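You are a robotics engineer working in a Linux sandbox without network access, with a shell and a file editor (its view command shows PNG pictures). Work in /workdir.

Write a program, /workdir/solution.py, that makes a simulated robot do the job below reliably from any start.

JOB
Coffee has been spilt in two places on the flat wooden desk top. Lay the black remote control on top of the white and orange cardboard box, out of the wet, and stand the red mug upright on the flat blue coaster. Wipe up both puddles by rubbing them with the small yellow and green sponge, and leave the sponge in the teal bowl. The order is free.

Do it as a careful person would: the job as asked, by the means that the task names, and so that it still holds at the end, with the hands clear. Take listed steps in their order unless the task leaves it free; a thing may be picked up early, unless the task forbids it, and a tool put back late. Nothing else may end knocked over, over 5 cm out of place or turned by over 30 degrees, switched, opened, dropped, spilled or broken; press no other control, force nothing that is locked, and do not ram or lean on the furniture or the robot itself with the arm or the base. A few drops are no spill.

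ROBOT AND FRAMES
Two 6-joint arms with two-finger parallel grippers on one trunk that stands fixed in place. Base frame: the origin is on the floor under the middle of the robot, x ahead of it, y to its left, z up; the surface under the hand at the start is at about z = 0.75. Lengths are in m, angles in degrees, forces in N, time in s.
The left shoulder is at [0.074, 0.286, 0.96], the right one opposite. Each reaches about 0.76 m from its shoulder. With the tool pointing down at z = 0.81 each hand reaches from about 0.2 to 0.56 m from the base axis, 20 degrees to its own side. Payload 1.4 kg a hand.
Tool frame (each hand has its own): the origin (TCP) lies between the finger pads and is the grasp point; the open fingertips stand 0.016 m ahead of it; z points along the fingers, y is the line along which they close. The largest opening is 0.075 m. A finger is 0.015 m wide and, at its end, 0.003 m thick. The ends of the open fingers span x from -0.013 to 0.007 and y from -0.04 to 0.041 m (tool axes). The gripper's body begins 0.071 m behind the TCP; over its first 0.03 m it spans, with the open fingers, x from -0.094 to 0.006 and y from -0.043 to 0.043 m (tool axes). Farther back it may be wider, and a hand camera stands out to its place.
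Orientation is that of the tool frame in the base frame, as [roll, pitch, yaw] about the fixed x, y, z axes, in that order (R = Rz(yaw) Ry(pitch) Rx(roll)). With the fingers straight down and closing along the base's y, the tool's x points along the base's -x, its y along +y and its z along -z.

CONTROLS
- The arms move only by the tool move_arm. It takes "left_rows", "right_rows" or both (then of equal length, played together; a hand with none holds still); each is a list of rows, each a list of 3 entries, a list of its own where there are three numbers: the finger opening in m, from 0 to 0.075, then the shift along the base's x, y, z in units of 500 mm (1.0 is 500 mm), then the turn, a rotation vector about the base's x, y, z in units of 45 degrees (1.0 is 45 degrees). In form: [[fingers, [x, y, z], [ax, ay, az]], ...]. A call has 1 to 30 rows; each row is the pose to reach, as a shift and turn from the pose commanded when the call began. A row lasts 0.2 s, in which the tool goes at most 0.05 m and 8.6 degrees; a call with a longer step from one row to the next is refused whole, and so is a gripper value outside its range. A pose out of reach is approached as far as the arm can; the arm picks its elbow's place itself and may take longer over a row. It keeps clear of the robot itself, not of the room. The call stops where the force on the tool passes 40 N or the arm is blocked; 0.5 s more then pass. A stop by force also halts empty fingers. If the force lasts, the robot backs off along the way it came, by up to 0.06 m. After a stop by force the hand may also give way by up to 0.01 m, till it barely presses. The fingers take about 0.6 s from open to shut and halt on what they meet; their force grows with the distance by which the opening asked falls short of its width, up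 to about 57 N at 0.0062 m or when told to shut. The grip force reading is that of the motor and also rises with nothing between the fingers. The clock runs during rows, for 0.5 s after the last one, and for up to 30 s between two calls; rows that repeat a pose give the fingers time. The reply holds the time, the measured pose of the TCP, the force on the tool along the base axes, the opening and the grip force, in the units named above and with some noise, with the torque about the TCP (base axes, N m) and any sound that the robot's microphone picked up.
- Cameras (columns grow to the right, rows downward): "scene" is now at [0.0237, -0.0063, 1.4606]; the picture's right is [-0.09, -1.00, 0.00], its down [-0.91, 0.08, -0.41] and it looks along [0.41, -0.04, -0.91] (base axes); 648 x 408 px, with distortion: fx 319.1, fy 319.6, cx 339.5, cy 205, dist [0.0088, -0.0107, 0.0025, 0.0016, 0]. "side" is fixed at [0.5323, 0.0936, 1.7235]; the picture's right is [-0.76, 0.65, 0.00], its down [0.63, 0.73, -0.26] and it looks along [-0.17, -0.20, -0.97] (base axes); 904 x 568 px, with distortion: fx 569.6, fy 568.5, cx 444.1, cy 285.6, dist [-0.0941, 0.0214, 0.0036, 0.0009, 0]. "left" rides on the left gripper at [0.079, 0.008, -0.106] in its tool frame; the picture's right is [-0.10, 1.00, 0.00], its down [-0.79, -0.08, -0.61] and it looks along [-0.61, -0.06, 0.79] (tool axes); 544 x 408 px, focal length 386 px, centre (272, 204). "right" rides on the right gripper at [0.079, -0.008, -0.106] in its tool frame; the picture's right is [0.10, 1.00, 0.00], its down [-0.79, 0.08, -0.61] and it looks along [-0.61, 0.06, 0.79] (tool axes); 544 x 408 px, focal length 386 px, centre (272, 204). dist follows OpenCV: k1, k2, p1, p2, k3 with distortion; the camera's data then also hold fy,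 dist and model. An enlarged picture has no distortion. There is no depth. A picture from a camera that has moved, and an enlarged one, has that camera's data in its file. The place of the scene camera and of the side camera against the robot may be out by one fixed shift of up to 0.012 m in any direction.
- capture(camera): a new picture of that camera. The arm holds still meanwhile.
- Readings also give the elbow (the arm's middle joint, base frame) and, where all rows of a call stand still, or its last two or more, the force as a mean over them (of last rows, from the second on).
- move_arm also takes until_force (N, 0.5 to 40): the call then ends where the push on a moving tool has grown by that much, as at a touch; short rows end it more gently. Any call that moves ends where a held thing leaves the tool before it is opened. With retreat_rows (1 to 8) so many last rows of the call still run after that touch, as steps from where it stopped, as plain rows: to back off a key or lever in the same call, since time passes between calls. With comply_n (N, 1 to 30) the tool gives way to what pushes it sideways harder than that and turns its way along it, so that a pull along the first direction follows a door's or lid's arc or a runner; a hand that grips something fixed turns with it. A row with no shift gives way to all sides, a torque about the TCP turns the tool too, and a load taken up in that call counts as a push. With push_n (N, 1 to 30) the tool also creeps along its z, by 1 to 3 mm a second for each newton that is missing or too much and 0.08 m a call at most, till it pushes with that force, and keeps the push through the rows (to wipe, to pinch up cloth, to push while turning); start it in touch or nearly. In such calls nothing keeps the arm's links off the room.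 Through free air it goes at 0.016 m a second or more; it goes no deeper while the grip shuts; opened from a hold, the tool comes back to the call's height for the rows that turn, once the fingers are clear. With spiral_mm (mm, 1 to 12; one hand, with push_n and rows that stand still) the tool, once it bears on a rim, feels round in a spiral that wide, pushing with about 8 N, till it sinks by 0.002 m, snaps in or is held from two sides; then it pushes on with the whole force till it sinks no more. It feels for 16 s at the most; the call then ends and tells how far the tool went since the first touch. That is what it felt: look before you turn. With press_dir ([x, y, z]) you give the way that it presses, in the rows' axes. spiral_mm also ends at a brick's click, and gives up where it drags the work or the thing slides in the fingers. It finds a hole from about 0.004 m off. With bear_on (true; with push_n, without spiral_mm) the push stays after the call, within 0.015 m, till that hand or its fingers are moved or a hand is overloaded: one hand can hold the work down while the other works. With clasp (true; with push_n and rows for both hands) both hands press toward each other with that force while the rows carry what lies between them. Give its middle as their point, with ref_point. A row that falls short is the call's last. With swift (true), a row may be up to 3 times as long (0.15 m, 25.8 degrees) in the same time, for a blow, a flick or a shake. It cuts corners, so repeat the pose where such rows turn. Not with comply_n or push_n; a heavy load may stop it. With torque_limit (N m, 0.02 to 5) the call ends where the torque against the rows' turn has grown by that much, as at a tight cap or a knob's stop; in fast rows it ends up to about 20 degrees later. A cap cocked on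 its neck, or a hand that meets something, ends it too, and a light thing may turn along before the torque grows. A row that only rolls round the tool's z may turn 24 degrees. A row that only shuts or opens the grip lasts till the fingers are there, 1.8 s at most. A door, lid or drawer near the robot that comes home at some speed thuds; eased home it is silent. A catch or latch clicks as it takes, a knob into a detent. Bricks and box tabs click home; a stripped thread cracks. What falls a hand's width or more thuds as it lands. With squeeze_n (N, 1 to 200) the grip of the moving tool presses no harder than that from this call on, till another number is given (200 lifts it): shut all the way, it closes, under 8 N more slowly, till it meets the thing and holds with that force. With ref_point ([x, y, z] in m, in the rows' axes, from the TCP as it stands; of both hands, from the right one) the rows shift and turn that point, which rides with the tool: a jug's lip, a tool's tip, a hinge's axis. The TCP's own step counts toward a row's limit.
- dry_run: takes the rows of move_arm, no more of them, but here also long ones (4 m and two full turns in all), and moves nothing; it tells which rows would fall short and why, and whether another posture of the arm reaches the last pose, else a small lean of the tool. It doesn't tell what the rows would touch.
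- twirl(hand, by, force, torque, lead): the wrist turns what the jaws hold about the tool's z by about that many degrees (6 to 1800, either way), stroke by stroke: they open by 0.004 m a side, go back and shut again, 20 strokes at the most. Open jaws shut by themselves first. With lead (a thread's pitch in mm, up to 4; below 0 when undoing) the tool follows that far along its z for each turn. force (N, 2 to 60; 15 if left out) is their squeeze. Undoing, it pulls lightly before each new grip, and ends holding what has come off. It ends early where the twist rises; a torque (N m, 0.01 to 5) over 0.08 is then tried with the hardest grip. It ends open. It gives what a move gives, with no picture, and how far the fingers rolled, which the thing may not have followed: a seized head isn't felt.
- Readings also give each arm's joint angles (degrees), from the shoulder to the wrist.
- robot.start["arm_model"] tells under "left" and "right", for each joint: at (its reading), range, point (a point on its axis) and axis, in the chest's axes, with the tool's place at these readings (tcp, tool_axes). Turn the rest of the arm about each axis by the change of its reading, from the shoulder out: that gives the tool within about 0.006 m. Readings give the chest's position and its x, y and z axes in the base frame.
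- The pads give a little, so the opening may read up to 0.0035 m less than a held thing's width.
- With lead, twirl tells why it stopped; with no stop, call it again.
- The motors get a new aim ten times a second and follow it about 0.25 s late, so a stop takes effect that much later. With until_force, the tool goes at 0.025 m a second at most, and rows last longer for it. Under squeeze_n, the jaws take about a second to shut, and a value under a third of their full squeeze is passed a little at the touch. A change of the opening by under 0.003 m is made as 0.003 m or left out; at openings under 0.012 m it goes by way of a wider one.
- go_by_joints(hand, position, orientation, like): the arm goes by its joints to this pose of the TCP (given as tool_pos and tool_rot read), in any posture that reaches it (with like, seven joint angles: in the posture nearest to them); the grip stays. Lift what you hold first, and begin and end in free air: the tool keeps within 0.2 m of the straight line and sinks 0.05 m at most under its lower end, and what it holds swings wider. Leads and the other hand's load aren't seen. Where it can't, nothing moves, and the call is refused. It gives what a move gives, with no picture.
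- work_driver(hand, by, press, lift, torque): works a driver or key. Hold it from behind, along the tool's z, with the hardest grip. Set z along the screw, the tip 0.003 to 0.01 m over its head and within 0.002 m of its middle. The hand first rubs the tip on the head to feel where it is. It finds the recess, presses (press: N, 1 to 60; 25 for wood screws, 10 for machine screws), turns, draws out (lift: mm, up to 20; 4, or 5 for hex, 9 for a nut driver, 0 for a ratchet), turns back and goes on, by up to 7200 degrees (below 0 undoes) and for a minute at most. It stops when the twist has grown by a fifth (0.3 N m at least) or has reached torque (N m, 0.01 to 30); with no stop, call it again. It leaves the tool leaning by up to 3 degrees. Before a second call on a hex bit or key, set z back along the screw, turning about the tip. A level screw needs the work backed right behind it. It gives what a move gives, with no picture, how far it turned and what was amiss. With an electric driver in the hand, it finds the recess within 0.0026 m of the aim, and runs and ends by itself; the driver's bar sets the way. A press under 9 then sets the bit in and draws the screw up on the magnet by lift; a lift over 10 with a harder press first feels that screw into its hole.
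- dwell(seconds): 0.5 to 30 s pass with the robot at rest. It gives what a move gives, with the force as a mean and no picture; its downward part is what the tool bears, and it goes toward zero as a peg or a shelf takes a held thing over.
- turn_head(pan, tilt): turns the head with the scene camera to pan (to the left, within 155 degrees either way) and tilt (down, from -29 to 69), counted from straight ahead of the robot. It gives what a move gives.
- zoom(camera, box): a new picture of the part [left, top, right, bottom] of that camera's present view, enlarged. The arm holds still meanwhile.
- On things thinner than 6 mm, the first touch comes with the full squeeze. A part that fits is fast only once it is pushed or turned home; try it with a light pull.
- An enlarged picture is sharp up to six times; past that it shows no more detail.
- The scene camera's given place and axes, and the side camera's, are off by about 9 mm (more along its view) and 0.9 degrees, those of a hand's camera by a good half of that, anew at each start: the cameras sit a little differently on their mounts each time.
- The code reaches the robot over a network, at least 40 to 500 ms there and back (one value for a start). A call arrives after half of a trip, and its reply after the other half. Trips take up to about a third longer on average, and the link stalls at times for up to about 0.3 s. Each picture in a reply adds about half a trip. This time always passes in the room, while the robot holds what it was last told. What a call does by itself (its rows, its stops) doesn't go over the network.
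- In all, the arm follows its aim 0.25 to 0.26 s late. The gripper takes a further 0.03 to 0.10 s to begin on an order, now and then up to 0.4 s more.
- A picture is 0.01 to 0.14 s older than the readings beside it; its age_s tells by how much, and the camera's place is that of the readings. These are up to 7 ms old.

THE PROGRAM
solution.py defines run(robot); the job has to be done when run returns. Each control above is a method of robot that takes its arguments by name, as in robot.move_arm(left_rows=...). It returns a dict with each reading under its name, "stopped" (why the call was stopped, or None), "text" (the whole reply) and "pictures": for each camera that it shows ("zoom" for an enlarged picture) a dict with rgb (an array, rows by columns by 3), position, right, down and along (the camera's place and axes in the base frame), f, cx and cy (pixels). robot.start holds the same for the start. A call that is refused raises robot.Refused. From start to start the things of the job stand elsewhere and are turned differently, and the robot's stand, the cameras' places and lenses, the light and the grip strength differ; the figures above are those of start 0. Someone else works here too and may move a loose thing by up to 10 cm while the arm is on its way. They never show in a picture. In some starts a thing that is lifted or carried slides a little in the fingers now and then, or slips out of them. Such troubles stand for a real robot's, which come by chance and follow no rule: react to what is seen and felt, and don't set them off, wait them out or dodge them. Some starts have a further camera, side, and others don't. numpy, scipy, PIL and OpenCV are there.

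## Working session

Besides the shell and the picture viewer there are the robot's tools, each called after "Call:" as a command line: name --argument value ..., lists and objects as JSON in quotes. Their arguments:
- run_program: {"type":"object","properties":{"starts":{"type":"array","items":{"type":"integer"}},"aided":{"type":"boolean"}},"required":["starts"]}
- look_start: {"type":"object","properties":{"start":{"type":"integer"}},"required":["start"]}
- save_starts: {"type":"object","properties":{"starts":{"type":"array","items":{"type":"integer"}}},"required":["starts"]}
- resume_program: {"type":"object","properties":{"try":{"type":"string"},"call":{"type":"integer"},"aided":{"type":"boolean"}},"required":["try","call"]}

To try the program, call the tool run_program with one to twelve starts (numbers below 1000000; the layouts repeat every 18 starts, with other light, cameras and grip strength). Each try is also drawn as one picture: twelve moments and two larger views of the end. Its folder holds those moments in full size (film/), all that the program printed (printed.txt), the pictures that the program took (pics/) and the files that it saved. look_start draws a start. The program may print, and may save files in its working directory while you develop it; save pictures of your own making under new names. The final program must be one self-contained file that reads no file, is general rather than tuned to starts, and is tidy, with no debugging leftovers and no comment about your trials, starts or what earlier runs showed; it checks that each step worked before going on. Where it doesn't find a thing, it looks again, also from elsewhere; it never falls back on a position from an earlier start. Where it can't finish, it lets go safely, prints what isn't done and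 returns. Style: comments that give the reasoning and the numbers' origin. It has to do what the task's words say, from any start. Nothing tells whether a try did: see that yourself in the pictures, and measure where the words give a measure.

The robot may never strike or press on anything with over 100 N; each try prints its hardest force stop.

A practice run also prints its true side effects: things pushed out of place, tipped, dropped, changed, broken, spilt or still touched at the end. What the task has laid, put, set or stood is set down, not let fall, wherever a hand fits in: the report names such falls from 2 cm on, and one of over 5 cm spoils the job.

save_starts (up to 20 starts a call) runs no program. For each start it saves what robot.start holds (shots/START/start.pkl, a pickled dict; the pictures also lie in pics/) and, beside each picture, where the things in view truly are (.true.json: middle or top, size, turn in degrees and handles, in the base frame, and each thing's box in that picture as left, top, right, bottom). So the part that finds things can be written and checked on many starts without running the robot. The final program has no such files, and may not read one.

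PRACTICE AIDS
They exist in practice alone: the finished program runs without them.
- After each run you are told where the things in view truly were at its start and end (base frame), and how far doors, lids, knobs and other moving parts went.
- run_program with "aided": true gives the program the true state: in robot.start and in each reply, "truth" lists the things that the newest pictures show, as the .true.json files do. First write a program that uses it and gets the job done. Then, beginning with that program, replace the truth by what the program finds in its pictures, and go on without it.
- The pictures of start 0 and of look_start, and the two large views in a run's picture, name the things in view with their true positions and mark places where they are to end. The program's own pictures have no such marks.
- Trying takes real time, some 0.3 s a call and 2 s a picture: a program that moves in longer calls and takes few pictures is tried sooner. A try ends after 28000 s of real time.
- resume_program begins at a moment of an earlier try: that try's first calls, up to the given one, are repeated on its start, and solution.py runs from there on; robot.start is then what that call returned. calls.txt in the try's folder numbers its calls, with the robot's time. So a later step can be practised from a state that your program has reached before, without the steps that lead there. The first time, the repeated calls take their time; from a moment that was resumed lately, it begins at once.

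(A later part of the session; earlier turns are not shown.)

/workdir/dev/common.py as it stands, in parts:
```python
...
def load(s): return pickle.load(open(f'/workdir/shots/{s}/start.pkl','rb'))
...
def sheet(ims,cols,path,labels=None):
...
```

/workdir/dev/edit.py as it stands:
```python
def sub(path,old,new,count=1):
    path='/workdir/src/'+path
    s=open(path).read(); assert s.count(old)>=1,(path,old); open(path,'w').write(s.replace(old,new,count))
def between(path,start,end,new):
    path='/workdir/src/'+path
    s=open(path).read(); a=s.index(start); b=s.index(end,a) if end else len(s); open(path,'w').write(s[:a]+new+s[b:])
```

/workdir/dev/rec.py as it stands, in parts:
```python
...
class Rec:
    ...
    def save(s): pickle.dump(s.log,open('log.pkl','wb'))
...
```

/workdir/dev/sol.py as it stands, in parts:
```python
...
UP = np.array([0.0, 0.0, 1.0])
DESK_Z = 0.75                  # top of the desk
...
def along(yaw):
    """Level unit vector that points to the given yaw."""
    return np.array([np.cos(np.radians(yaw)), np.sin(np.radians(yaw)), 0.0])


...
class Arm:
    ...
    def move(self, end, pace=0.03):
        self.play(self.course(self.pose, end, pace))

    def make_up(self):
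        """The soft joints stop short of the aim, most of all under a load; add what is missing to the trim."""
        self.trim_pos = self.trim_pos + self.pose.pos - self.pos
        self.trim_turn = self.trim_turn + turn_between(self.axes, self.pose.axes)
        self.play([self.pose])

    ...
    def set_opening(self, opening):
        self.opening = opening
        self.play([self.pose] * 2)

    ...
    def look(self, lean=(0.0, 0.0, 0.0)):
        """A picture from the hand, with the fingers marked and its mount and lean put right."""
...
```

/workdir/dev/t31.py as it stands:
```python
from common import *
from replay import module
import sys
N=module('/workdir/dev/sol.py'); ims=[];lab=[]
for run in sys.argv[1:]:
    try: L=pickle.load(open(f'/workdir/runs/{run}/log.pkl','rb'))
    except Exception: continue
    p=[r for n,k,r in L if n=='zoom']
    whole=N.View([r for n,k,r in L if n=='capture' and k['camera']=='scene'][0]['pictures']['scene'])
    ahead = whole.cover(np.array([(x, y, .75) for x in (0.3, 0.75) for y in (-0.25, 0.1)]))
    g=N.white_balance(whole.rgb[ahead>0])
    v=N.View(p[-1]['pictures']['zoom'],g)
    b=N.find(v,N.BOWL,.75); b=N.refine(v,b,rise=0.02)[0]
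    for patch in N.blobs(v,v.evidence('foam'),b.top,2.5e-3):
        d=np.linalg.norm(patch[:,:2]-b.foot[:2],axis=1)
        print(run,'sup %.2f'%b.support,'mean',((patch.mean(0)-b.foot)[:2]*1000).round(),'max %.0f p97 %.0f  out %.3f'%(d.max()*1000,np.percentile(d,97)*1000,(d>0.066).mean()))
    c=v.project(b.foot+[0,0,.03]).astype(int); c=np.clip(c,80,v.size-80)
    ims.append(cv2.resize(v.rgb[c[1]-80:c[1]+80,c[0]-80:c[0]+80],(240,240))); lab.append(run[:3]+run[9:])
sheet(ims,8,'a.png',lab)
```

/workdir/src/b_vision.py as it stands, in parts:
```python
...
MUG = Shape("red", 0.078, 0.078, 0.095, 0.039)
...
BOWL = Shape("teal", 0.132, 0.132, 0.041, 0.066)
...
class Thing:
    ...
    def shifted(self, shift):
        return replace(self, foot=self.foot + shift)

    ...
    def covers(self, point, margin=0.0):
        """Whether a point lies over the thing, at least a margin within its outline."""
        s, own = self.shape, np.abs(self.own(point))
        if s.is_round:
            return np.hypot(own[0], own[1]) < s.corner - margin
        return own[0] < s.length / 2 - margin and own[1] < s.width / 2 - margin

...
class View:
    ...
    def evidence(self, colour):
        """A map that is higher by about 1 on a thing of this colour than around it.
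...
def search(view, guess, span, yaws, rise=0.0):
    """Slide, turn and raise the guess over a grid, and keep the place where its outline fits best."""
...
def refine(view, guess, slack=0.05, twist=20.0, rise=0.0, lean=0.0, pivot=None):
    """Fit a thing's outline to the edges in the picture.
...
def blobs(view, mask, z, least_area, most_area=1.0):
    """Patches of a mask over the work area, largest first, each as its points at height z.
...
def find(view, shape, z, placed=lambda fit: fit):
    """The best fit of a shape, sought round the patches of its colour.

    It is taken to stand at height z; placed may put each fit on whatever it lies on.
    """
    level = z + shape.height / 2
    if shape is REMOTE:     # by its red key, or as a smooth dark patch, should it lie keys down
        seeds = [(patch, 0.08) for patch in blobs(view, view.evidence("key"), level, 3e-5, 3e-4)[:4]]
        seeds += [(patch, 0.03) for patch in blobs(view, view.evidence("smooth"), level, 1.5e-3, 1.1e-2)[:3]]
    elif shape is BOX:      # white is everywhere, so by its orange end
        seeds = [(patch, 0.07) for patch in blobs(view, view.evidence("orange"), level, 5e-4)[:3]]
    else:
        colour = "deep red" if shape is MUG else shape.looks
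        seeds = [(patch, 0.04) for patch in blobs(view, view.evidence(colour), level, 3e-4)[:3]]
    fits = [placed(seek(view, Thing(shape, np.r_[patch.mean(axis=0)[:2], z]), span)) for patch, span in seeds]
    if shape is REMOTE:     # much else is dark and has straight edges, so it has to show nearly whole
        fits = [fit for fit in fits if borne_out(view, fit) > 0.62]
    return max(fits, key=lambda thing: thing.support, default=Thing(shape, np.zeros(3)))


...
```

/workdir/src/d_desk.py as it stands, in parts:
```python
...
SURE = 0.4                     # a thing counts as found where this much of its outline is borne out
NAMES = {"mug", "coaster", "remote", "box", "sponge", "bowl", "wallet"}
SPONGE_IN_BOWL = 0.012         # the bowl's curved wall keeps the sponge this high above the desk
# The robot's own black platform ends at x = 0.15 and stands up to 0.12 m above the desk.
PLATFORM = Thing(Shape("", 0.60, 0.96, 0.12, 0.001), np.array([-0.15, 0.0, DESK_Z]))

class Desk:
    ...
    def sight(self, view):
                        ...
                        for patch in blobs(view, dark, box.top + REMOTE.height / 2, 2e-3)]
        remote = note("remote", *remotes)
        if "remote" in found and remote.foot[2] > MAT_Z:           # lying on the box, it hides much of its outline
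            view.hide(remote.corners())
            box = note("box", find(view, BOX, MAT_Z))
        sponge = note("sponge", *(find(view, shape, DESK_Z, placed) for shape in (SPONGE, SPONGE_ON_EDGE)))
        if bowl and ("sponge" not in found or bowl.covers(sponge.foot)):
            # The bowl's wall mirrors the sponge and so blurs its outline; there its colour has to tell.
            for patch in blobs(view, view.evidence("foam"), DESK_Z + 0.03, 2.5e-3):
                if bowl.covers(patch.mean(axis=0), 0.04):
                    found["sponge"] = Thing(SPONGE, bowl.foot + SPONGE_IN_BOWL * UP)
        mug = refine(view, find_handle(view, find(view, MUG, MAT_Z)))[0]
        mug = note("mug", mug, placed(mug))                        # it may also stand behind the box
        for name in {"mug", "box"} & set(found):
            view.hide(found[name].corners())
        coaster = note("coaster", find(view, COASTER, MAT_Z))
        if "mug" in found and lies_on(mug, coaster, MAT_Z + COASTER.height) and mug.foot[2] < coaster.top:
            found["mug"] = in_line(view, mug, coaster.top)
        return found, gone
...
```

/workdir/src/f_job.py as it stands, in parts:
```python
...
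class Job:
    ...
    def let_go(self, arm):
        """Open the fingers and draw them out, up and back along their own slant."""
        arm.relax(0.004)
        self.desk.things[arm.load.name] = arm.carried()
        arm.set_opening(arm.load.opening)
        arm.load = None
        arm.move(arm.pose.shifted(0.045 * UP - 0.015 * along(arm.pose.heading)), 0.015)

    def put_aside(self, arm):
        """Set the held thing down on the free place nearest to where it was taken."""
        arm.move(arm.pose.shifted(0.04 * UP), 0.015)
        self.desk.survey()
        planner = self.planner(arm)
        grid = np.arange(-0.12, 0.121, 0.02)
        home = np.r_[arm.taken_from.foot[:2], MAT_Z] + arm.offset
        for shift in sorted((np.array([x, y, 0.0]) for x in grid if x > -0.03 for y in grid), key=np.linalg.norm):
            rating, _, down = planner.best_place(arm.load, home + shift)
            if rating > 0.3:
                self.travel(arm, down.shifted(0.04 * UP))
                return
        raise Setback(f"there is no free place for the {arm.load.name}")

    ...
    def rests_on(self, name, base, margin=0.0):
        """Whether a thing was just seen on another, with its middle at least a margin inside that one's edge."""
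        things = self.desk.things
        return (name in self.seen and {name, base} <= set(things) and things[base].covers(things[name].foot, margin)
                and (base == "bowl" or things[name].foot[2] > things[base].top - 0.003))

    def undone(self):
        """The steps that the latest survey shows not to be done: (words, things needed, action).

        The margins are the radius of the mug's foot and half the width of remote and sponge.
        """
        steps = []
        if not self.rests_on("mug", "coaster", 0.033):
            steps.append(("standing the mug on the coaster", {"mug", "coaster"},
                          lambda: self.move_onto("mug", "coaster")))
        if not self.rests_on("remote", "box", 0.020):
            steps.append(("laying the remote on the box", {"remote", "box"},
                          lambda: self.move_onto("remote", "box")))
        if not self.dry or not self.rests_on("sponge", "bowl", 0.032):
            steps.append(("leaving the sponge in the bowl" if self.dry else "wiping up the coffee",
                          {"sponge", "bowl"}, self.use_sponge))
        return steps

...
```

View /workdir/dev/a.png

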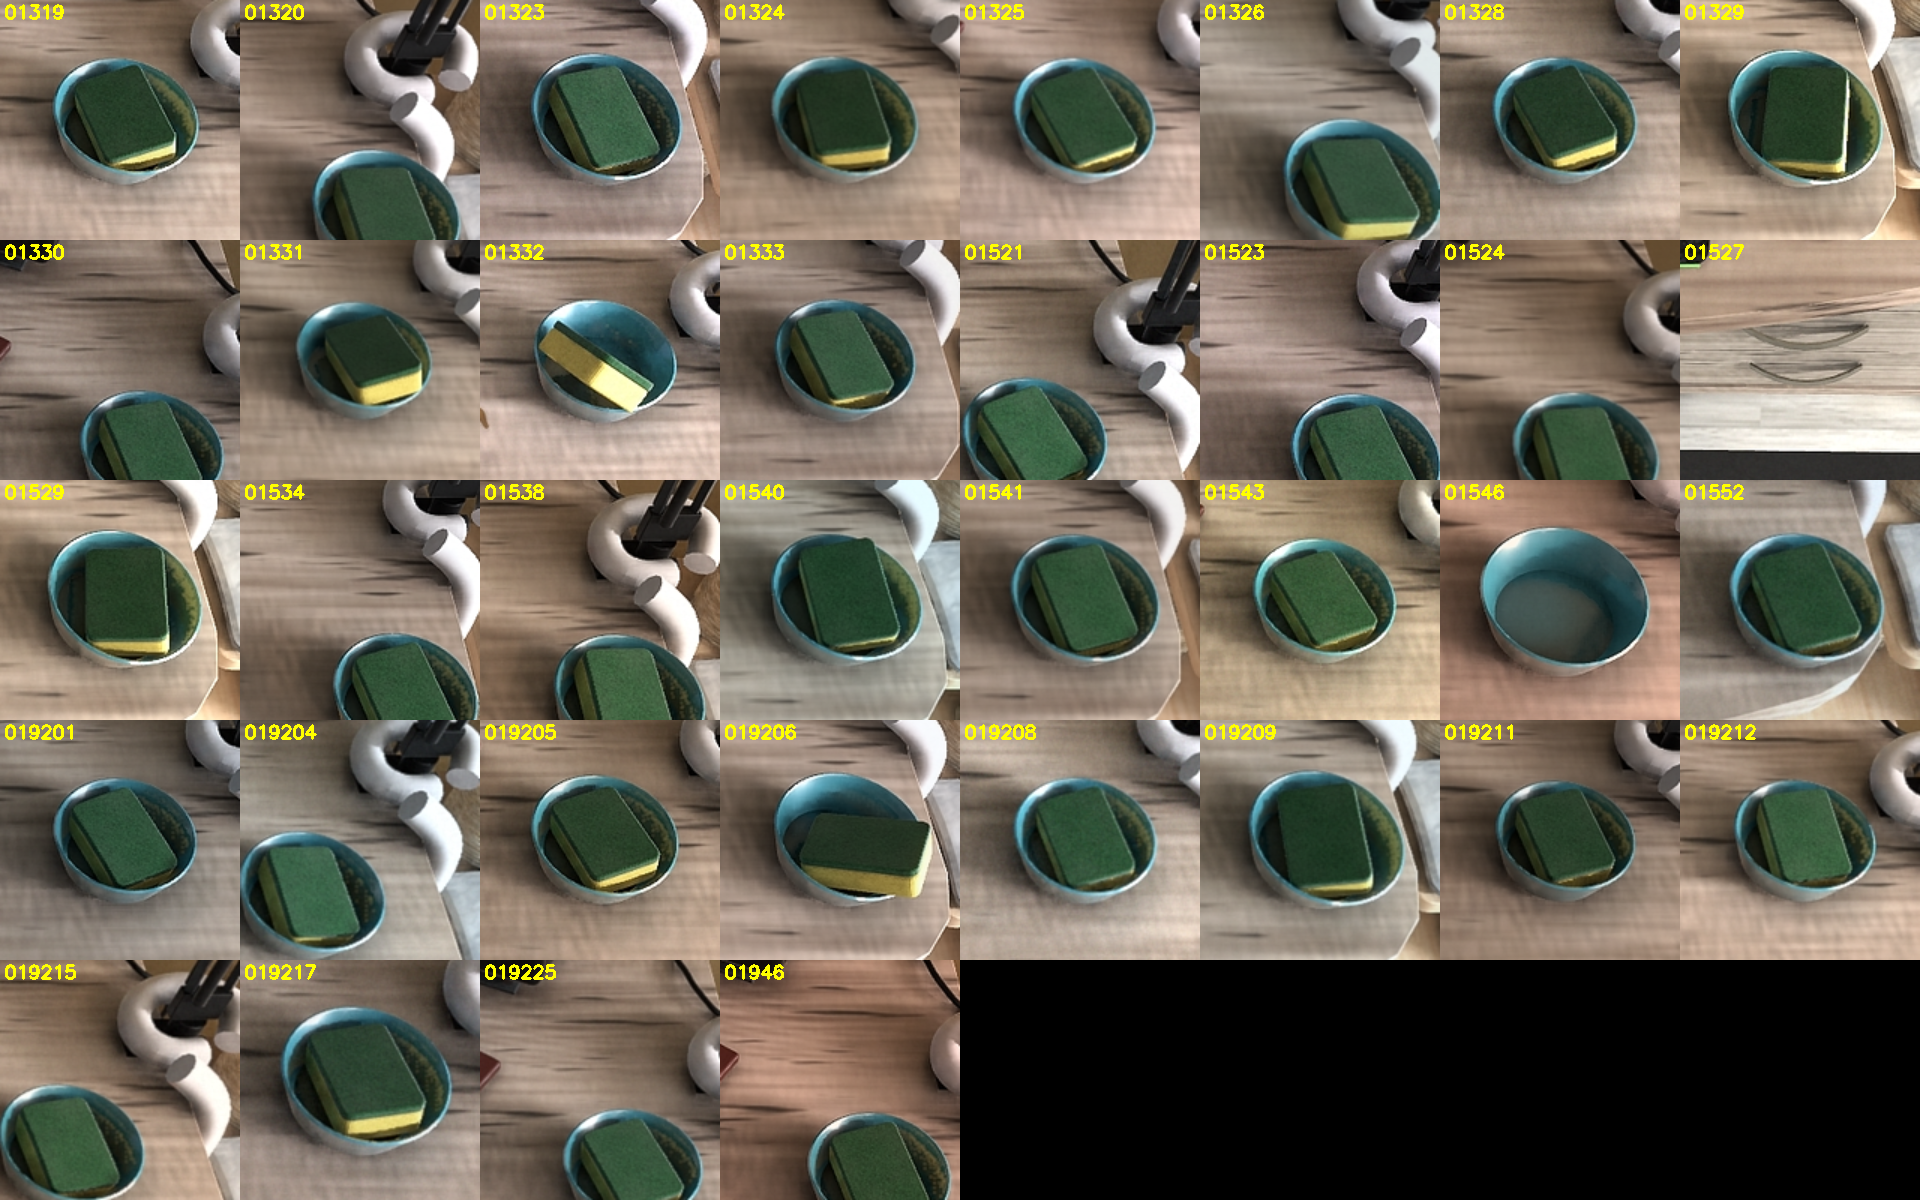

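```bash
cd /workdir; cp -r src src_v16; cd dev; python - <<'E'
from edit import *
sub('b_vision.py','''    else:
        colour = "deep red" if shape is MUG else shape.looks
''','''    elif shape is BOWL:     # with the sponge in it, only a crescent at its rim is teal
        seeds = [(patch, 0.065) for patch in blobs(view, view.evidence("teal"), level, 3e-4)[:3]]
    else:
        colour = "deep red" if shape is MUG else shape.looks
''')
sub('d_desk.py','''            for patch in blobs(view, view.evidence("foam"), DESK_Z + 0.03, 2.5e-3):
                if bowl.covers(patch.mean(axis=0), 0.04):
''','''            for patch in blobs(view, view.evidence("foam"), bowl.top, 2.5e-3):
                if bowl.covers(patch.mean(axis=0), SEATED):
''')
sub('d_desk.py','''SPONGE_IN_BOWL = 0.012         # the bowl's curved wall keeps the sponge this high above the desk
''','''SPONGE_IN_BOWL = 0.012         # the bowl's curved wall keeps the sponge this high above the desk
SEATED = 0.05                  # with its middle less than this inside the rim, an end of the sponge lies on it
''')
sub('f_job.py','''        arm.set_opening(arm.load.opening)
        arm.load = None
        arm.move(arm.pose.shifted(0.045 * UP - 0.015 * along(arm.pose.heading)), 0.015)
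''','''        arm.set_opening(arm.load.opening)
        arm.load = None
        bowl = self.desk.things.get("bowl")
        if bowl and bowl.covers(arm.pos - arm.offset):
            self.centre_over(arm, bowl.shifted(arm.offset))
        arm.move(arm.pose.shifted(0.045 * UP - 0.015 * along(arm.pose.heading)), 0.015)

    @staticmethod
    def centre_over(arm, bowl):
        """The sponge settles in the bowl's middle; a finger that leant on it there would roll it out up the wall."""
        view = arm.look()
        bowl = refine(view, search(view, bowl, 0.016, [0.0], 0.012), slack=0.01, rise=0.008, lean=3.0, pivot=arm.pos)[0]
        if bowl.support > SURE:
            across = along(arm.pose.heading + 90)
            arm.move(replace(arm.pose, pos=arm.pos + across * np.clip((bowl.foot - arm.pos) @ across, -0.01, 0.01)))
            arm.make_up()
''')
sub('f_job.py','''        The margins are the radius of the mug's foot and half the width of remote and sponge.
''','''        The margins are the radius of the mug's foot and half the remote's width.
''')
sub('f_job.py','''self.rests_on("sponge", "bowl", 0.032)''','''self.rests_on("sponge", "bowl", SEATED)''')
E
bash mk.sh; python t31.py $(ls ../runs | grep -E '^01[359]') | head -40
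```

```text
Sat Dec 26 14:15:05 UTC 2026
013_start19 sup 0.70 mean [ 1. -0.] max 59 p97 51  out 0.000
013_start20 sup 0.76 mean [-6.  3.] max 61 p97 56  out 0.000
013_start23 sup 0.78 mean [-2.  3.] max 61 p97 52  out 0.000
013_start24 sup 0.60 mean [-3. -5.] max 64 p97 58  out 0.000
013_start25 sup 0.73 mean [ 0. -1.] max 62 p97 52  out 0.000
013_start26 sup 0.66 mean [-3.  6.] max 61 p97 54  out 0.000
013_start28 sup 0.85 mean [ 3. -4.] max 64 p97 54  out 0.000
013_start29 sup 0.58 mean [-2.  4.] max 65 p97 56  out 0.000
013_start30 sup 0.83 mean [-2.  2.] max 61 p97 53  out 0.000
013_start31 sup 0.69 mean [ -6. -10.] max 63 p97 57  out 0.000
013_start33 sup 0.82 mean [-1.  2.] max 60 p97 52  out 0.000
015_start21 sup 0.88 mean [-4.  1.] max 61 p97 57  out 0.000
015_start23 sup 0.79 mean [-3.  2.] max 61 p97 53  out 0.000
015_start24 sup 0.83 mean [-4.  3.] max 61 p97 55  out 0.000
015_start29 sup 0.60 mean [-4. -1.] max 65 p97 58  out 0.000
015_start34 sup 0.81 mean [-3.  1.] max 62 p97 56  out 0.000
015_start38 sup 0.82 mean [-2.  4.] max 62 p97 55  out 0.000
015_start40 sup 0.57 mean [ 4. -7.] max 69 p97 61  out 0.002
015_start41 sup 0.82 mean [-3. -4.] max 64 p97 57  out 0.000
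015_start43 sup 0.84 mean [-3.  3.] max 59 p97 52  out 0.000
015_start46 sup 0.89 mean [-177.   90.] max 252 p97 246  out 1.000
015_start52 sup 0.72 mean [-2.  0.] max 61 p97 53  out 0.000
019_start201 sup 0.90 mean [-6.  2.] max 62 p97 57  out 0.000
019_start204 sup 0.83 mean [-3. -0.] max 62 p97 54  out 0.000
019_start205 sup 0.78 mean [ 2. -1.] max 59 p97 50  out 0.000
019_start206 sup 0.63 mean [-18.  -7.] max 71 p97 62  out 0.009
019_start208 sup 0.82 mean [-1. -0.] max 64 p97 55  out 0.000
019_start209 sup 0.62 mean [ 3. -3.] max 64 p97 58  out 0.000
019_start211 sup 0.88 mean [-1. -2.] max 61 p97 53  out 0.000
019_start212 sup 0.75 mean [-2. -2.] max 62 p97 55  out 0.000
019_start215 sup 0.83 mean [-5.  2.] max 61 p97 56  out 0.000
019_start217 sup 0.81 mean [-6.  0.] max 61 p97 55  out 0.000
019_start225 sup 0.10 mean [-116.  -16.] max 167 p97 162  out 0.998
019_start46 sup 0.85 mean [-1. -0.] max 63 p97 53  out 0.000
```

Call:
resume_program --try "019_start206" --call 195 --aided true

```text
start 206: the program crashed; ended at 291 s after 0 calls; force stops 0; side effects: none; picture: runs/022_start206/film.png
truly, at the start (base frame, m): remote control middle [0.49, -0.05, 0.76], turned -90.0 degrees; thermal box middle [0.387, 0.21, 0.783], turned -175.0 degrees; mug middle [0.391, 0.049, 0.8], turned -34.0 degrees; printed coaster middle [0.63, 0.135, 0.76], turned 55.0 degrees; sponge middle [0.34, -0.21, 0.766]; food bowl middle [0.438, -0.357, 0.771], turned -81.0 degrees; remote control dimmer key middle [0.485, -0.059, 0.771], slid to -0.0 (shut 0.0, open 0.002); remote control brighter key middle [0.51, -0.041, 0.771], slid to -0.0 (shut 0.0, open 0.002); remote control input key middle [0.535, -0.059, 0.771], slid to -0.0 (shut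 0.0, open 0.002); black keyboard mute key middle [0.45, 0.322, 0.774], slid to -0.0 (shut 0.0, open 0.004); remote control power key middle [0.558, -0.041, 0.771], slid to -0.0 (shut 0.0, open 0.002); black keyboard number pad enter key middle [0.469, 0.322, 0.774], slid to -0.0 (shut 0.0, open 0.004); black keyboard number pad dot key middle [0.45, 0.341, 0.774], slid to -0.0 (shut 0.0, open 0.004); black keyboard calc key middle [0.488, 0.323, 0.774], slid to -0.0 (shut 0.0, open 0.004); black keyboard number pad three key middle [0.469, 0.341, 0.774], slid to -0.0 (shut 0.0, open 0.004); black keyboard number pad zero key middle [0.449, 0.36, 0.774], slid to -0.0 (shut 0.0, open 0.004)
truly, at the end (base frame, m): remote control middle [0.394, 0.202, 0.823], turned -88.0 degrees; thermal box middle [0.387, 0.21, 0.783], turned -175.0 degrees; mug middle [0.647, 0.124, 0.814], turned -34.0 degrees; printed coaster middle [0.63, 0.135, 0.76], turned 56.0 degrees; sponge middle [0.417, -0.365, 0.791]; food bowl middle [0.438, -0.357, 0.771], turned -81.0 degrees; gamepad right stick middle [0.352, 0.448, 0.799], turned to -0.0 degrees (shut -20.0, open 20.0); gamepad left stick middle [0.343, 0.491, 0.799], turned to -0.0 degrees (shut -20.0, open 20.0); gamepad two key middle [0.375, 0.424, 0.79], slid to -0.0 (shut 0.0, open 0.002); gamepad one key middle [0.38, 0.439, 0.79], slid to -0.0 (shut 0.0, open 0.002); gamepad pause key middle [0.374, 0.475, 0.791], slid to -0.0 (shut 0.0, open 0.002); gamepad middle [0.341, 0.469, 0.773], turned -78.0 degrees; gamepad cross key middle [0.36, 0.518, 0.791], slid to -0.0 (shut 0.0, open 0.002); black keyboard right ctrl key middle [0.447, 0.436, 0.774], slid to -0.0 (shut 0.0, open 0.004); black keyboard left key middle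 [0.448, 0.417, 0.774], slid to -0.0 (shut 0.0, open 0.004); black keyboard fn key middle [0.447, 0.455, 0.774], slid to -0.0 (shut 0.0, open 0.004)
truly, parts that move: remote control dimmer key slides from 0 (shut) to 2 (open) mm: -0 at the start, -0 to -0 on the way, -0 at the end; remote control brighter key slides from 0 (shut) to 2 (open) mm: -0 at the start, -0 to -0 on the way, -0 at the end; remote control input key slides from 0 (shut) to 2 (open) mm: -0 at the start, -0 to -0 on the way, -0 at the end; black keyboard mute key slides from 0 (shut) to 4 (open) mm: -0 at the start, -0 to -0 on the way, -0 at the end; remote control power key slides from 0 (shut) to 2 (open) mm: -0 at the start, -0 to -0 on the way, -0 at the end; black keyboard number pad enter key slides from 0 (shut) to 4 (open) mm: -0 at the start, -0 to -0 on the way, -0 at the end; black keyboard number pad dot key slides from 0 (shut) to 4 (open) mm: -0 at the start, -0 to -0 on the way, -0 at the end; black keyboard calc key slides from 0 (shut) to 4 (open) mm: -0 at the start, -0 to -0 on the way, -0 at the end
Traceback (most recent call last):
  File "solution.py", line 1541, in run
    try: _run(robot)
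         ~~~~^^^^^^^
  File "solution.py", line 1505, in run
    job = Job(robot)
  File "solution.py", line 1171, in __init__
    self.left, self.right = self.arms = [Arm(robot, side) for side in ("left", "right")]
                                         ~~~^^^^^^^^^^^^^
  File "solution.py", line 567, in __init__
    self.gains = white_balance(robot.start["pictures"][side]["rgb"])
                               ~~~~~~~~~~~~~~~~~~~~~~~^^^^^^
KeyError: 'left'
```

```bash
cd /workdir/dev; python - <<'E'
from edit import *
sub('b_vision.py','''    elif shape is BOWL:     # with the sponge in it, only a crescent at its rim is teal
        seeds = [(patch, 0.065) for patch in blobs(view, view.evidence("teal"), level, 3e-4)[:3]]
    else:
        colour = "deep red" if shape is MUG else shape.looks
        seeds = [(patch, 0.04) for patch in blobs(view, view.evidence(colour), level, 3e-4)[:3]]
''','''    else:                   # the sponge may leave no more of the bowl to be seen than its rim
        colours = {MUG: ["deep red"], BOWL: ["teal", "foam"]}.get(shape, [shape.looks])
        seeds = [(patch, 0.04) for patch in blobs(view, sum(map(view.evidence, colours)), level, 3e-4)[:3]]
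''')
E
cat > z_dev.py <<'E'


_run=run
def run(robot):
    if 'left' not in robot.start.get('pictures',{}):
        robot.start['pictures']={s:robot.capture(camera=s)['pictures'][s] for s in('left','right')}
    robot=Rec(robot)
    try: _run(robot)
    finally: robot.save()
E
bash mk.sh; python t31.py $(ls ../runs | grep -E '^01[359]') | awk '{print $1,$3,$5,$6,$7}' | column -c 200
```

```text
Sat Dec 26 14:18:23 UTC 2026bash: column: command not found
```

Call:
resume_program --try "019_start206" --call 195 --aided true

```text
start 206: the program ran to its end; ended at 577 s after 119 calls; force stops 0; side effects: none; picture: runs/023_start206/film.png
truly, at the start (base frame, m): remote control middle [0.49, -0.05, 0.76], turned -90.0 degrees; thermal box middle [0.387, 0.21, 0.783], turned -175.0 degrees; mug middle [0.391, 0.049, 0.8], turned -34.0 degrees; printed coaster middle [0.63, 0.135, 0.76], turned 55.0 degrees; sponge middle [0.34, -0.21, 0.766]; food bowl middle [0.438, -0.357, 0.771], turned -81.0 degrees; remote control dimmer key middle [0.485, -0.059, 0.771], slid to -0.0 (shut 0.0, open 0.002); remote control brighter key middle [0.51, -0.041, 0.771], slid to -0.0 (shut 0.0, open 0.002); remote control input key middle [0.535, -0.059, 0.771], slid to -0.0 (shut 0.0, open 0.002); black keyboard mute key middle [0.45, 0.322, 0.774], slid to -0.0 (shut 0.0, open 0.004); remote control power key middle [0.558, -0.041, 0.771], slid to -0.0 (shut 0.0, open 0.002); black keyboard number pad enter key middle [0.469, 0.322, 0.774], slid to -0.0 (shut 0.0, open 0.004); black keyboard number pad dot key middle [0.45, 0.341, 0.774], slid to -0.0 (shut 0.0, open 0.004); black keyboard calc key middle [0.488, 0.323, 0.774], slid to -0.0 (shut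 0.0, open 0.004); black keyboard number pad three key middle [0.469, 0.341, 0.774], slid to -0.0 (shut 0.0, open 0.004); black keyboard number pad zero key middle [0.449, 0.36, 0.774], slid to -0.0 (shut 0.0, open 0.004)
truly, at the end (base frame, m): remote control middle [0.394, 0.202, 0.823], turned -88.0 degrees; thermal box middle [0.387, 0.21, 0.783], turned -175.0 degrees; mug middle [0.647, 0.124, 0.814], turned -34.0 degrees; printed coaster middle [0.63, 0.135, 0.76], turned 56.0 degrees; sponge middle [0.44, -0.357, 0.781]; food bowl middle [0.437, -0.356, 0.771], turned -81.0 degrees; gamepad right stick middle [0.352, 0.448, 0.799], turned to -0.0 degrees (shut -20.0, open 20.0); gamepad left stick middle [0.343, 0.491, 0.799], turned to -0.0 degrees (shut -20.0, open 20.0); gamepad two key middle [0.375, 0.424, 0.79], slid to -0.0 (shut 0.0, open 0.002); gamepad one key middle [0.38, 0.439, 0.79], slid to -0.0 (shut 0.0, open 0.002); gamepad pause key middle [0.374, 0.475, 0.791], slid to -0.0 (shut 0.0, open 0.002); gamepad middle [0.341, 0.469, 0.773], turned -78.0 degrees; gamepad cross key middle [0.36, 0.518, 0.791], slid to -0.0 (shut 0.0, open 0.002); black keyboard right ctrl key middle [0.447, 0.436, 0.774], slid to -0.0 (shut 0.0, open 0.004); black keyboard left key middle [0.448, 0.417, 0.774], slid to -0.0 (shut 0.0, open 0.004); black keyboard fn key middle [0.447, 0.455, 0.774], slid to -0.0 (shut 0.0, open 0.004)
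truly, parts that move: remote control dimmer key slides from 0 (shut) to 2 (open) mm: -0 at the start, -0 to -0 on the way, -0 at the end; remote control brighter key slides from 0 (shut) to 2 (open) mm: -0 at the start, -0 to -0 on the way, -0 at the end; remote control input key slides from 0 (shut) to 2 (open) mm: -0 at the start, -0 to -0 on the way, -0 at the end; black keyboard mute key slides from 0 (shut) to 4 (open) mm: -0 at the start, -0 to -0 on the way, -0 at the end; remote control power key slides from 0 (shut) to 2 (open) mm: -0 at the start, -0 to -0 on the way, -0 at the end; black keyboard number pad enter key slides from 0 (shut) to 4 (open) mm: -0 at the start, -0 to -0 on the way, -0 at the end; black keyboard number pad dot key slides from 0 (shut) to 4 (open) mm: -0 at the start, -0 to -0 on the way, -0 at the end; black keyboard calc key slides from 0 (shut) to 4 (open) mm: -0 at the start, -0 to -0 on the way, -0 at the end
While wiping up the coffee: the right hand doesn't find the sponge.
While wiping up the coffee: the right hand doesn't find the sponge.
While wiping up the coffee: the right hand doesn't find the sponge.
While wiping up the coffee: the right hand doesn't find the sponge.
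While wiping up the coffee: the right hand doesn't find the sponge.
While wiping up the coffee: the right hand has met something on its way down.
Not done: wiping up the coffee; finding both puddles.
```

```bash
cd /workdir/dev; python t31.py $(ls ../runs | grep -E '^01[359]') | awk '{printf "%s %s %s %s | ", $1,$3,$5,$6}'; echo; python tl.py 023_start206 0 200 | cut -c1-170 | sed -n '20,140p' | grep -E 'c:right|spo|met' | head -40; cat hf.py
```

```text
013_start19 0.70 [ 1. | 013_start20 0.76 [-6. 3.] | 013_start23 0.78 [-2. 3.] | 013_start24 0.60 [-3. -5.] | 013_start25 0.73 [ 0. | 013_start26 0.66 [-3. 6.] | 013_start28 0.85 [ 3. | 013_start29 0.58 [-2. 4.] | 013_start30 0.83 [-2. 2.] | 013_start31 0.69 [ -6. | 013_start33 0.82 [-1. 2.] | 015_start21 0.88 [-4. 1.] | 015_start23 0.79 [-3. 2.] | 015_start24 0.83 [-4. 3.] | 015_start27 0.87 [-1. -1.] | 015_start29 0.60 [-4. -1.] | 015_start34 0.81 [-3. 1.] | 015_start38 0.82 [-2. 4.] | 015_start40 0.57 [ 4. | 015_start41 0.82 [-3. -4.] | 015_start43 0.84 [-3. 3.] | 015_start46 0.89 [-177. 90.] | 015_start52 0.72 [-2. 0.] | 019_start201 0.90 [-6. 2.] | 019_start204 0.83 [-3. -0.] | 019_start205 0.78 [ 2. | 019_start206 0.63 [-18. -7.] | 019_start208 0.82 [-1. -0.] | 019_start209 0.62 [ 3. | 019_start211 0.88 [-1. -2.] | 019_start212 0.75 [-2. -2.] | 019_start215 0.83 [-5. 2.] | 019_start217 0.81 [-6. 0.] | 019_start225 0.89 [-2. -2.] | 019_start46 0.85 [-1. -0.] | 
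19 c:right
30 c:right
35 c:right
46 c:right
51 c:right
62 c:right
67 c:right
78 c:right
83 c:right
94 c:right
99 c:right
100 541s r n10 [ 0.443 -0.344  0.809] lag[ 2 -8 11] h73 t25 w75.0 g0 F[-2 -1  3]  spo[0.423, -0.355, 0.791],None,None
101 c:right
102 543s r n1 [ 0.441 -0.337  0.802] lag[-1 -6  4] h68 t25 w75.0 g0 F[ 2 -2  1]  spo[0.423, -0.356, 0.791],None,None
103 544s r n1 [ 0.443 -0.332  0.8  ] lag[ 1 -7  9] h68 t25 w75.0 g0 F[ 0 -1  3]  spo[0.424, -0.354, 0.792],None,None
104 545s r n1 [ 0.445 -0.333  0.796] lag[ 5 -8 14] h68 t26 w75.0 g0 F[ 0 -2  4]  spo[0.424, -0.353, 0.792],None,None
105 547s r n5 [ 0.439 -0.334  0.881] lag[-3 -2 -4] h68 t25 w75.0 g0 F[-1  1 -3]  spo[0.44, -0.357, 0.781],None,None bowl[0.437, -0.356, 0.771],-81.0,0
115 c:right
"""hf.py RUN call...: the refine results at these calls, drawn (green guess, magenta fit), with truth"""
import sys; from replay import *
run=sys.argv[1]; calls=list(map(int,sys.argv[3:])); shapes=sys.argv[2].split(',')
S,L,job,fits=replay(run,max(calls)+1); ims=[]; labs=[]
for c in calls:
    im=None; T=truth_at(L,c+3)
    for i,view,guess,k,(out,tip) in fits:
        name=[n for n in shapes if getattr(S,n.upper())==guess.shape]
        if i==c and name:
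            t=true_thing(S,T,name[0])
            print(i,name[0],'guess',guess.foot.round(3),round(guess.yaw),'fit',out.foot.round(3),round(out.yaw),'sup %.2f'%out.support,'lean',tip.round(1),'true',t.foot.round(3),round(t.yaw))
            if im is None: im=(255*(view.rgb/255.)**0.7).astype(np.uint8); im[view.hidden>0]=im[view.hidden>0]*0.8+(0,0,40)
            im=draw(S,view,[guess],im,col=(0,255,0)); im=draw(S,view,[out],im,tip,k.get('pivot',out.foot))
    if im is not None: ims.append(im); labs.append(c)
sheet(ims,min(len(ims),2 if len(ims)<5 else 3),'/workdir/dev/a.png',labs)
```

```bash
cd /workdir/dev; cat > wet.py <<'E'
from common import *
import sys
ims=[];lab=[]
for run in sys.argv[1:]:
    L=pickle.load(open(f'/workdir/runs/{run}/log.pkl','rb'))
    Z=[(i,k['box'],r) for i,(n,k,r) in enumerate(L) if n=='zoom']
    small=[z for z in Z if z[1][3]-z[1][1]<100]
    for i,b,r in small[-2:]:
        im=r['pictures']['zoom']['rgb']; h,w=im.shape[:2]; im=im[:,(w-h)//2:(w+h)//2]
        ims.append(cv2.resize(im,(300,300),interpolation=cv2.INTER_AREA)); lab.append(f'{run[9:]} n{len(small)//2}')
sheet(ims,6,'a.png',lab)
E
python wet.py $(ls ../runs | grep -E '^019') && echo ok
```

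```text
ok
```

View /workdir/dev/a.png

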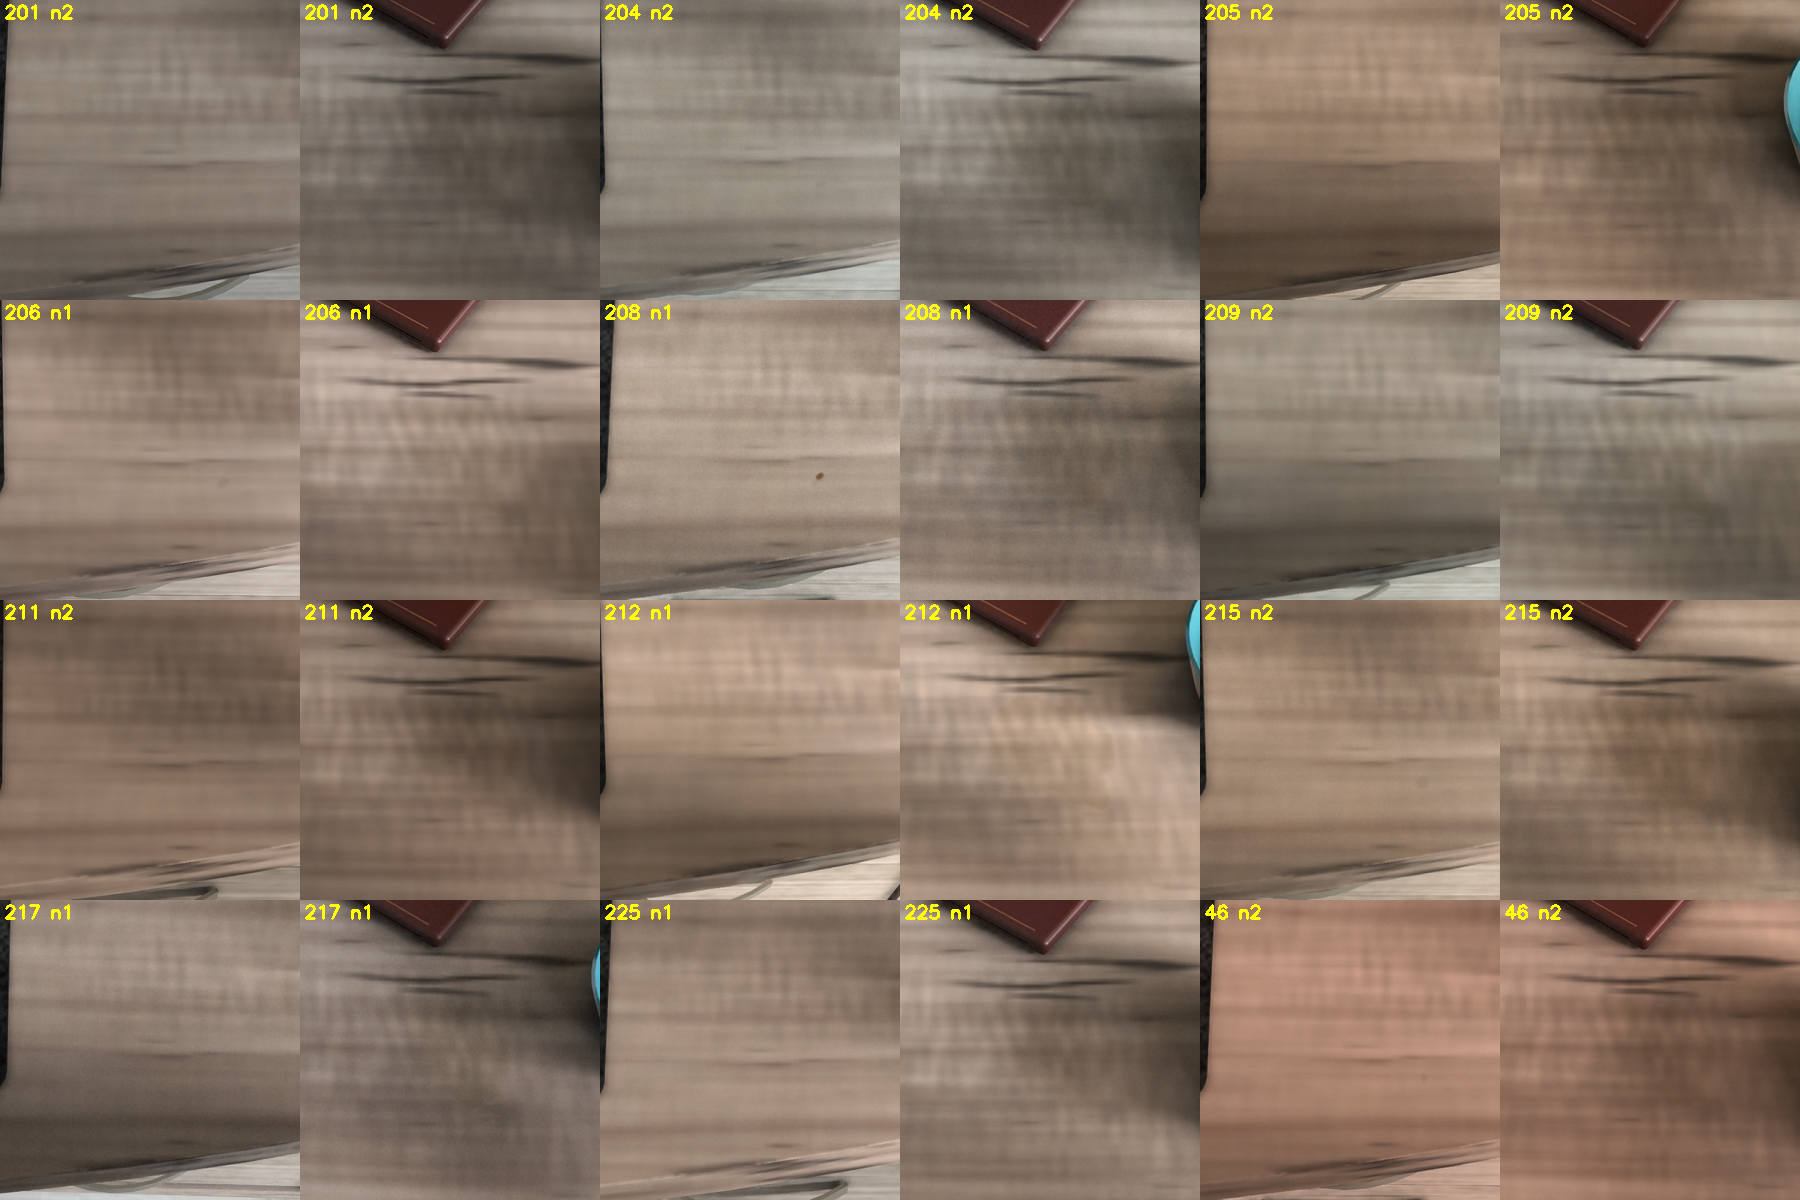

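```bash
cd /workdir/dev; cat > wet2.py <<'E'
from common import *
import sys
ims=[];lab=[]
for run in sys.argv[1:]:
    L=pickle.load(open(f'/workdir/runs/{run}/log.pkl','rb'))
    Z=[(i,k['box'],r) for i,(n,k,r) in enumerate(L) if n=='zoom']
    small=[z for z in Z if z[1][3]-z[1][1]<100]
    for j,(i,b,r) in enumerate(small):
        im=r['pictures']['zoom']['rgb']; h,w=im.shape[:2]; im=im[:,(w-h)//2:(w+h)//2]
        im=cv2.GaussianBlur(cv2.resize(im,(230,230),interpolation=cv2.INTER_AREA).astype(np.float32),(0,0),1)+1
        y=np.log(im[...,1]/im[...,2])-0.8*np.log(im[...,0]/im[...,1]); y-=np.median(y)
        ims.append(np.repeat(np.clip(100+y*1000,0,255).astype(np.uint8)[...,None],3,2)); lab.append(f'{run[9:]} r{j//2} {np.percentile(y[60:170,60:170],90):.2f}')
sheet(ims,8,'a.png',lab)
E
python wet2.py $(ls ../runs | grep -E '^019') && echo ok
```

```text
ok
```

View /workdir/dev/a.png

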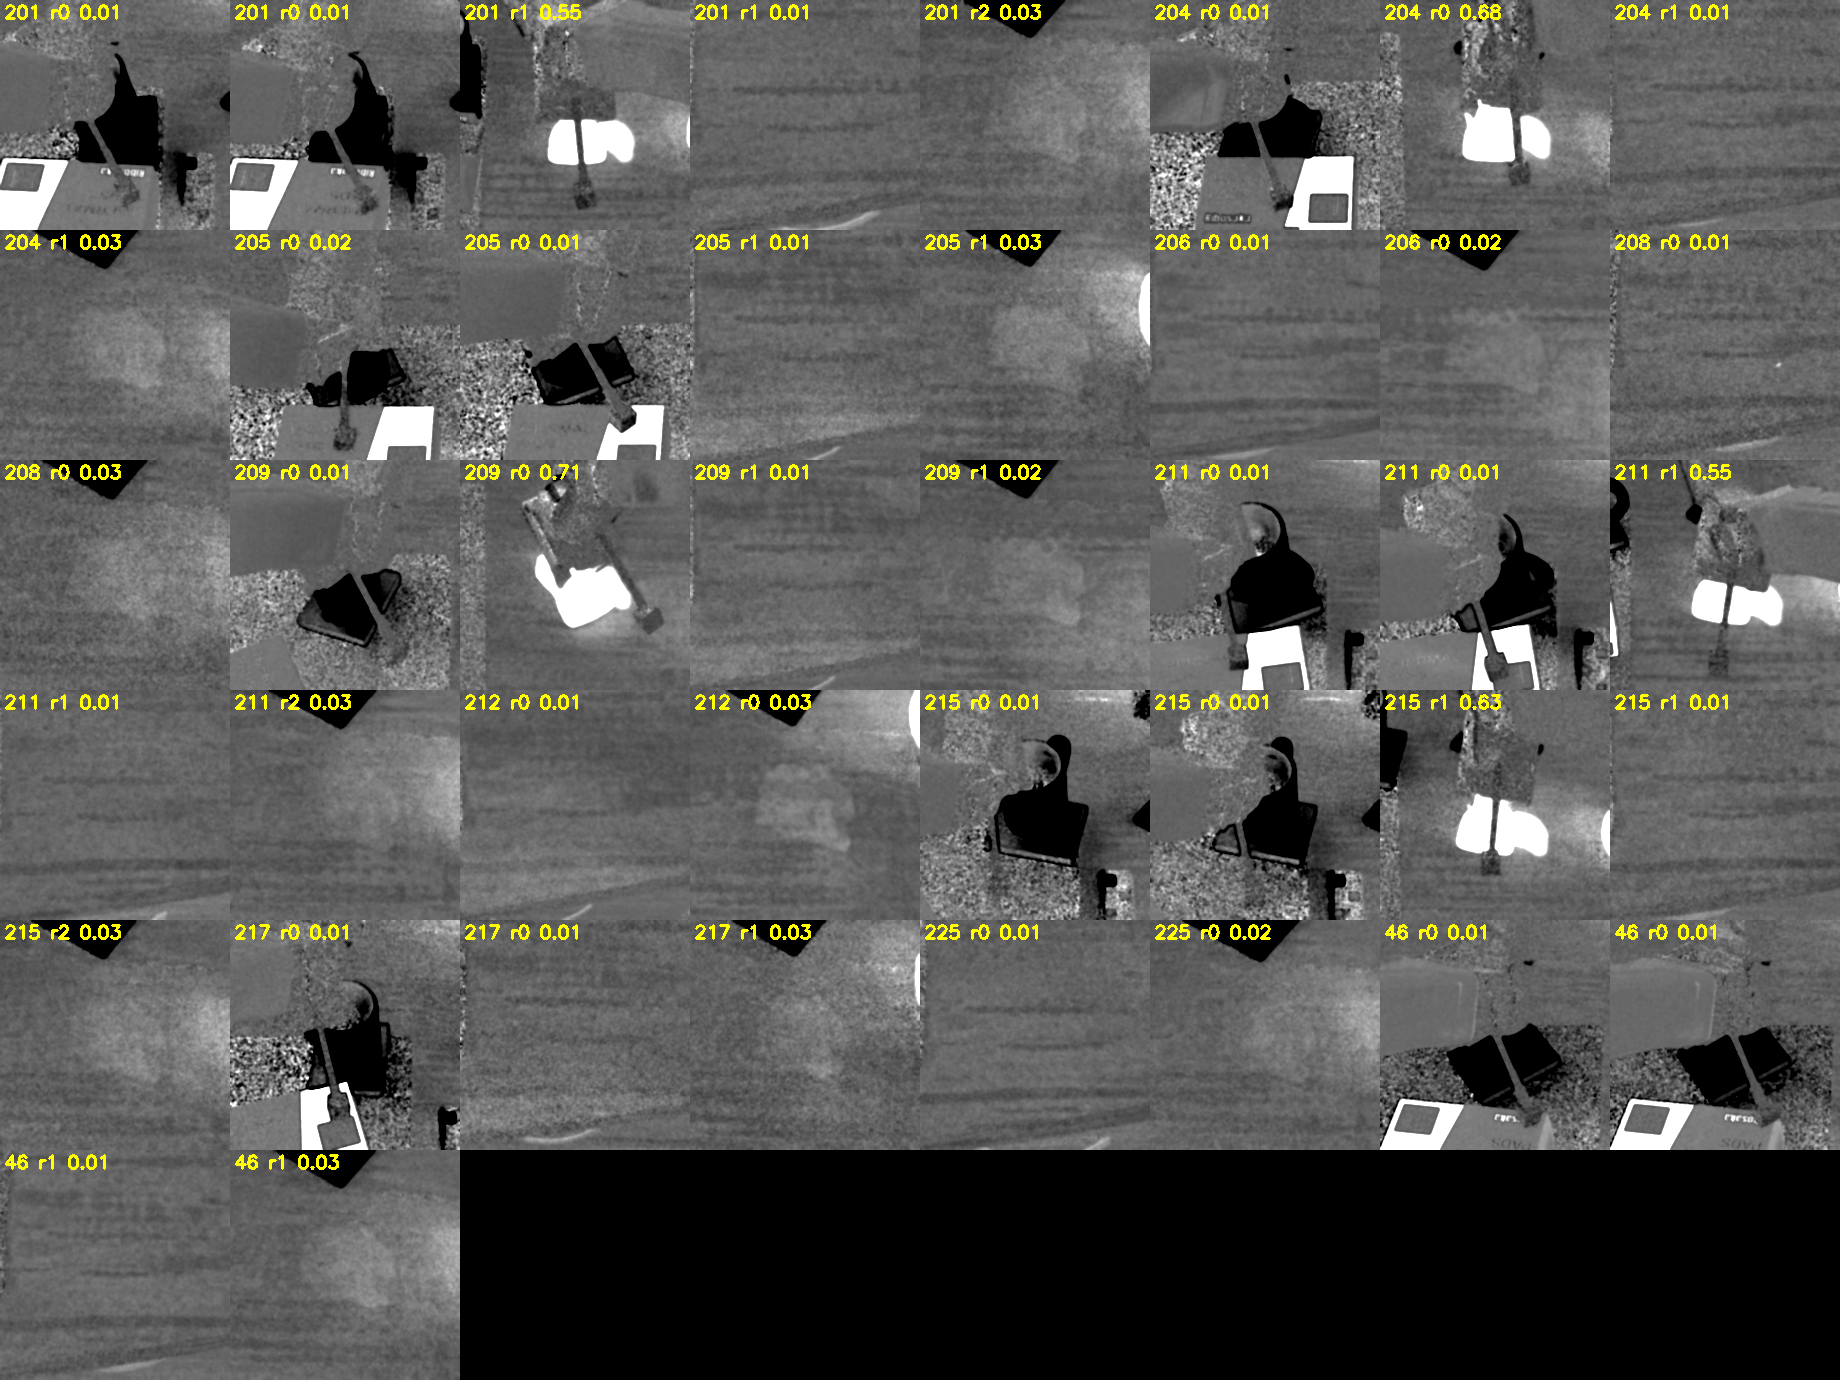

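```bash
cd /workdir/dev; cat > wet3.py <<'E'
from common import *
import sys
ims=[];lab=[]
for run in sys.argv[1:]:
    L=pickle.load(open(f'/workdir/runs/{run}/log.pkl','rb'))
    Z=[(i,k['box'],r) for i,(n,k,r) in enumerate(L) if n=='zoom']
    big=[z for z in Z if z[1][3]-z[1][1]>170]
    for j,(i,b,r) in enumerate([big[-4],big[-1]]):
        im=r['pictures']['zoom']['rgb']; h,w=im.shape[:2]; im=im[int(.1*h):int(.9*h),int(.42*w):int(.85*w)]
        im=cv2.GaussianBlur(im.astype(np.float32),(0,0),1.5)+1
        y=np.log(im[...,1]/im[...,2])-0.8*np.log(im[...,0]/im[...,1]); y-=np.median(y)
        ims.append(np.repeat(np.clip(100+y*1500,0,255).astype(np.uint8)[...,None],3,2)); lab.append(f'{run[9:]} {r["time"]:.0f}s')
sheet(ims,6,'a.png',lab)
E
python wet3.py 019_start206 019_start212 019_start209 019_start205 019_start215 019_start46 && echo ok
```

```text
Traceback (most recent call last):
  File "/workdir/dev/wet3.py", line 12, in <module>
    ims.append(np.repeat(np.clip(100+y*1500,0,255).astype(np.uint8)[...,None],3,2)); lab.append(f'{run[9:]} {r["time"]:.0f}s')
                                                                                                             ~^^^^^^^^
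KeyError: 'time'
```

```bash
cd /workdir/dev; sed -i 's/{r\["time"\]:.0f}s/{L[i-1][2].get("time",0):.0f}s/' wet3.py; python wet3.py 019_start206 019_start212 019_start209 019_start205 019_start215 019_start46 && echo ok
```

```text
ok
```

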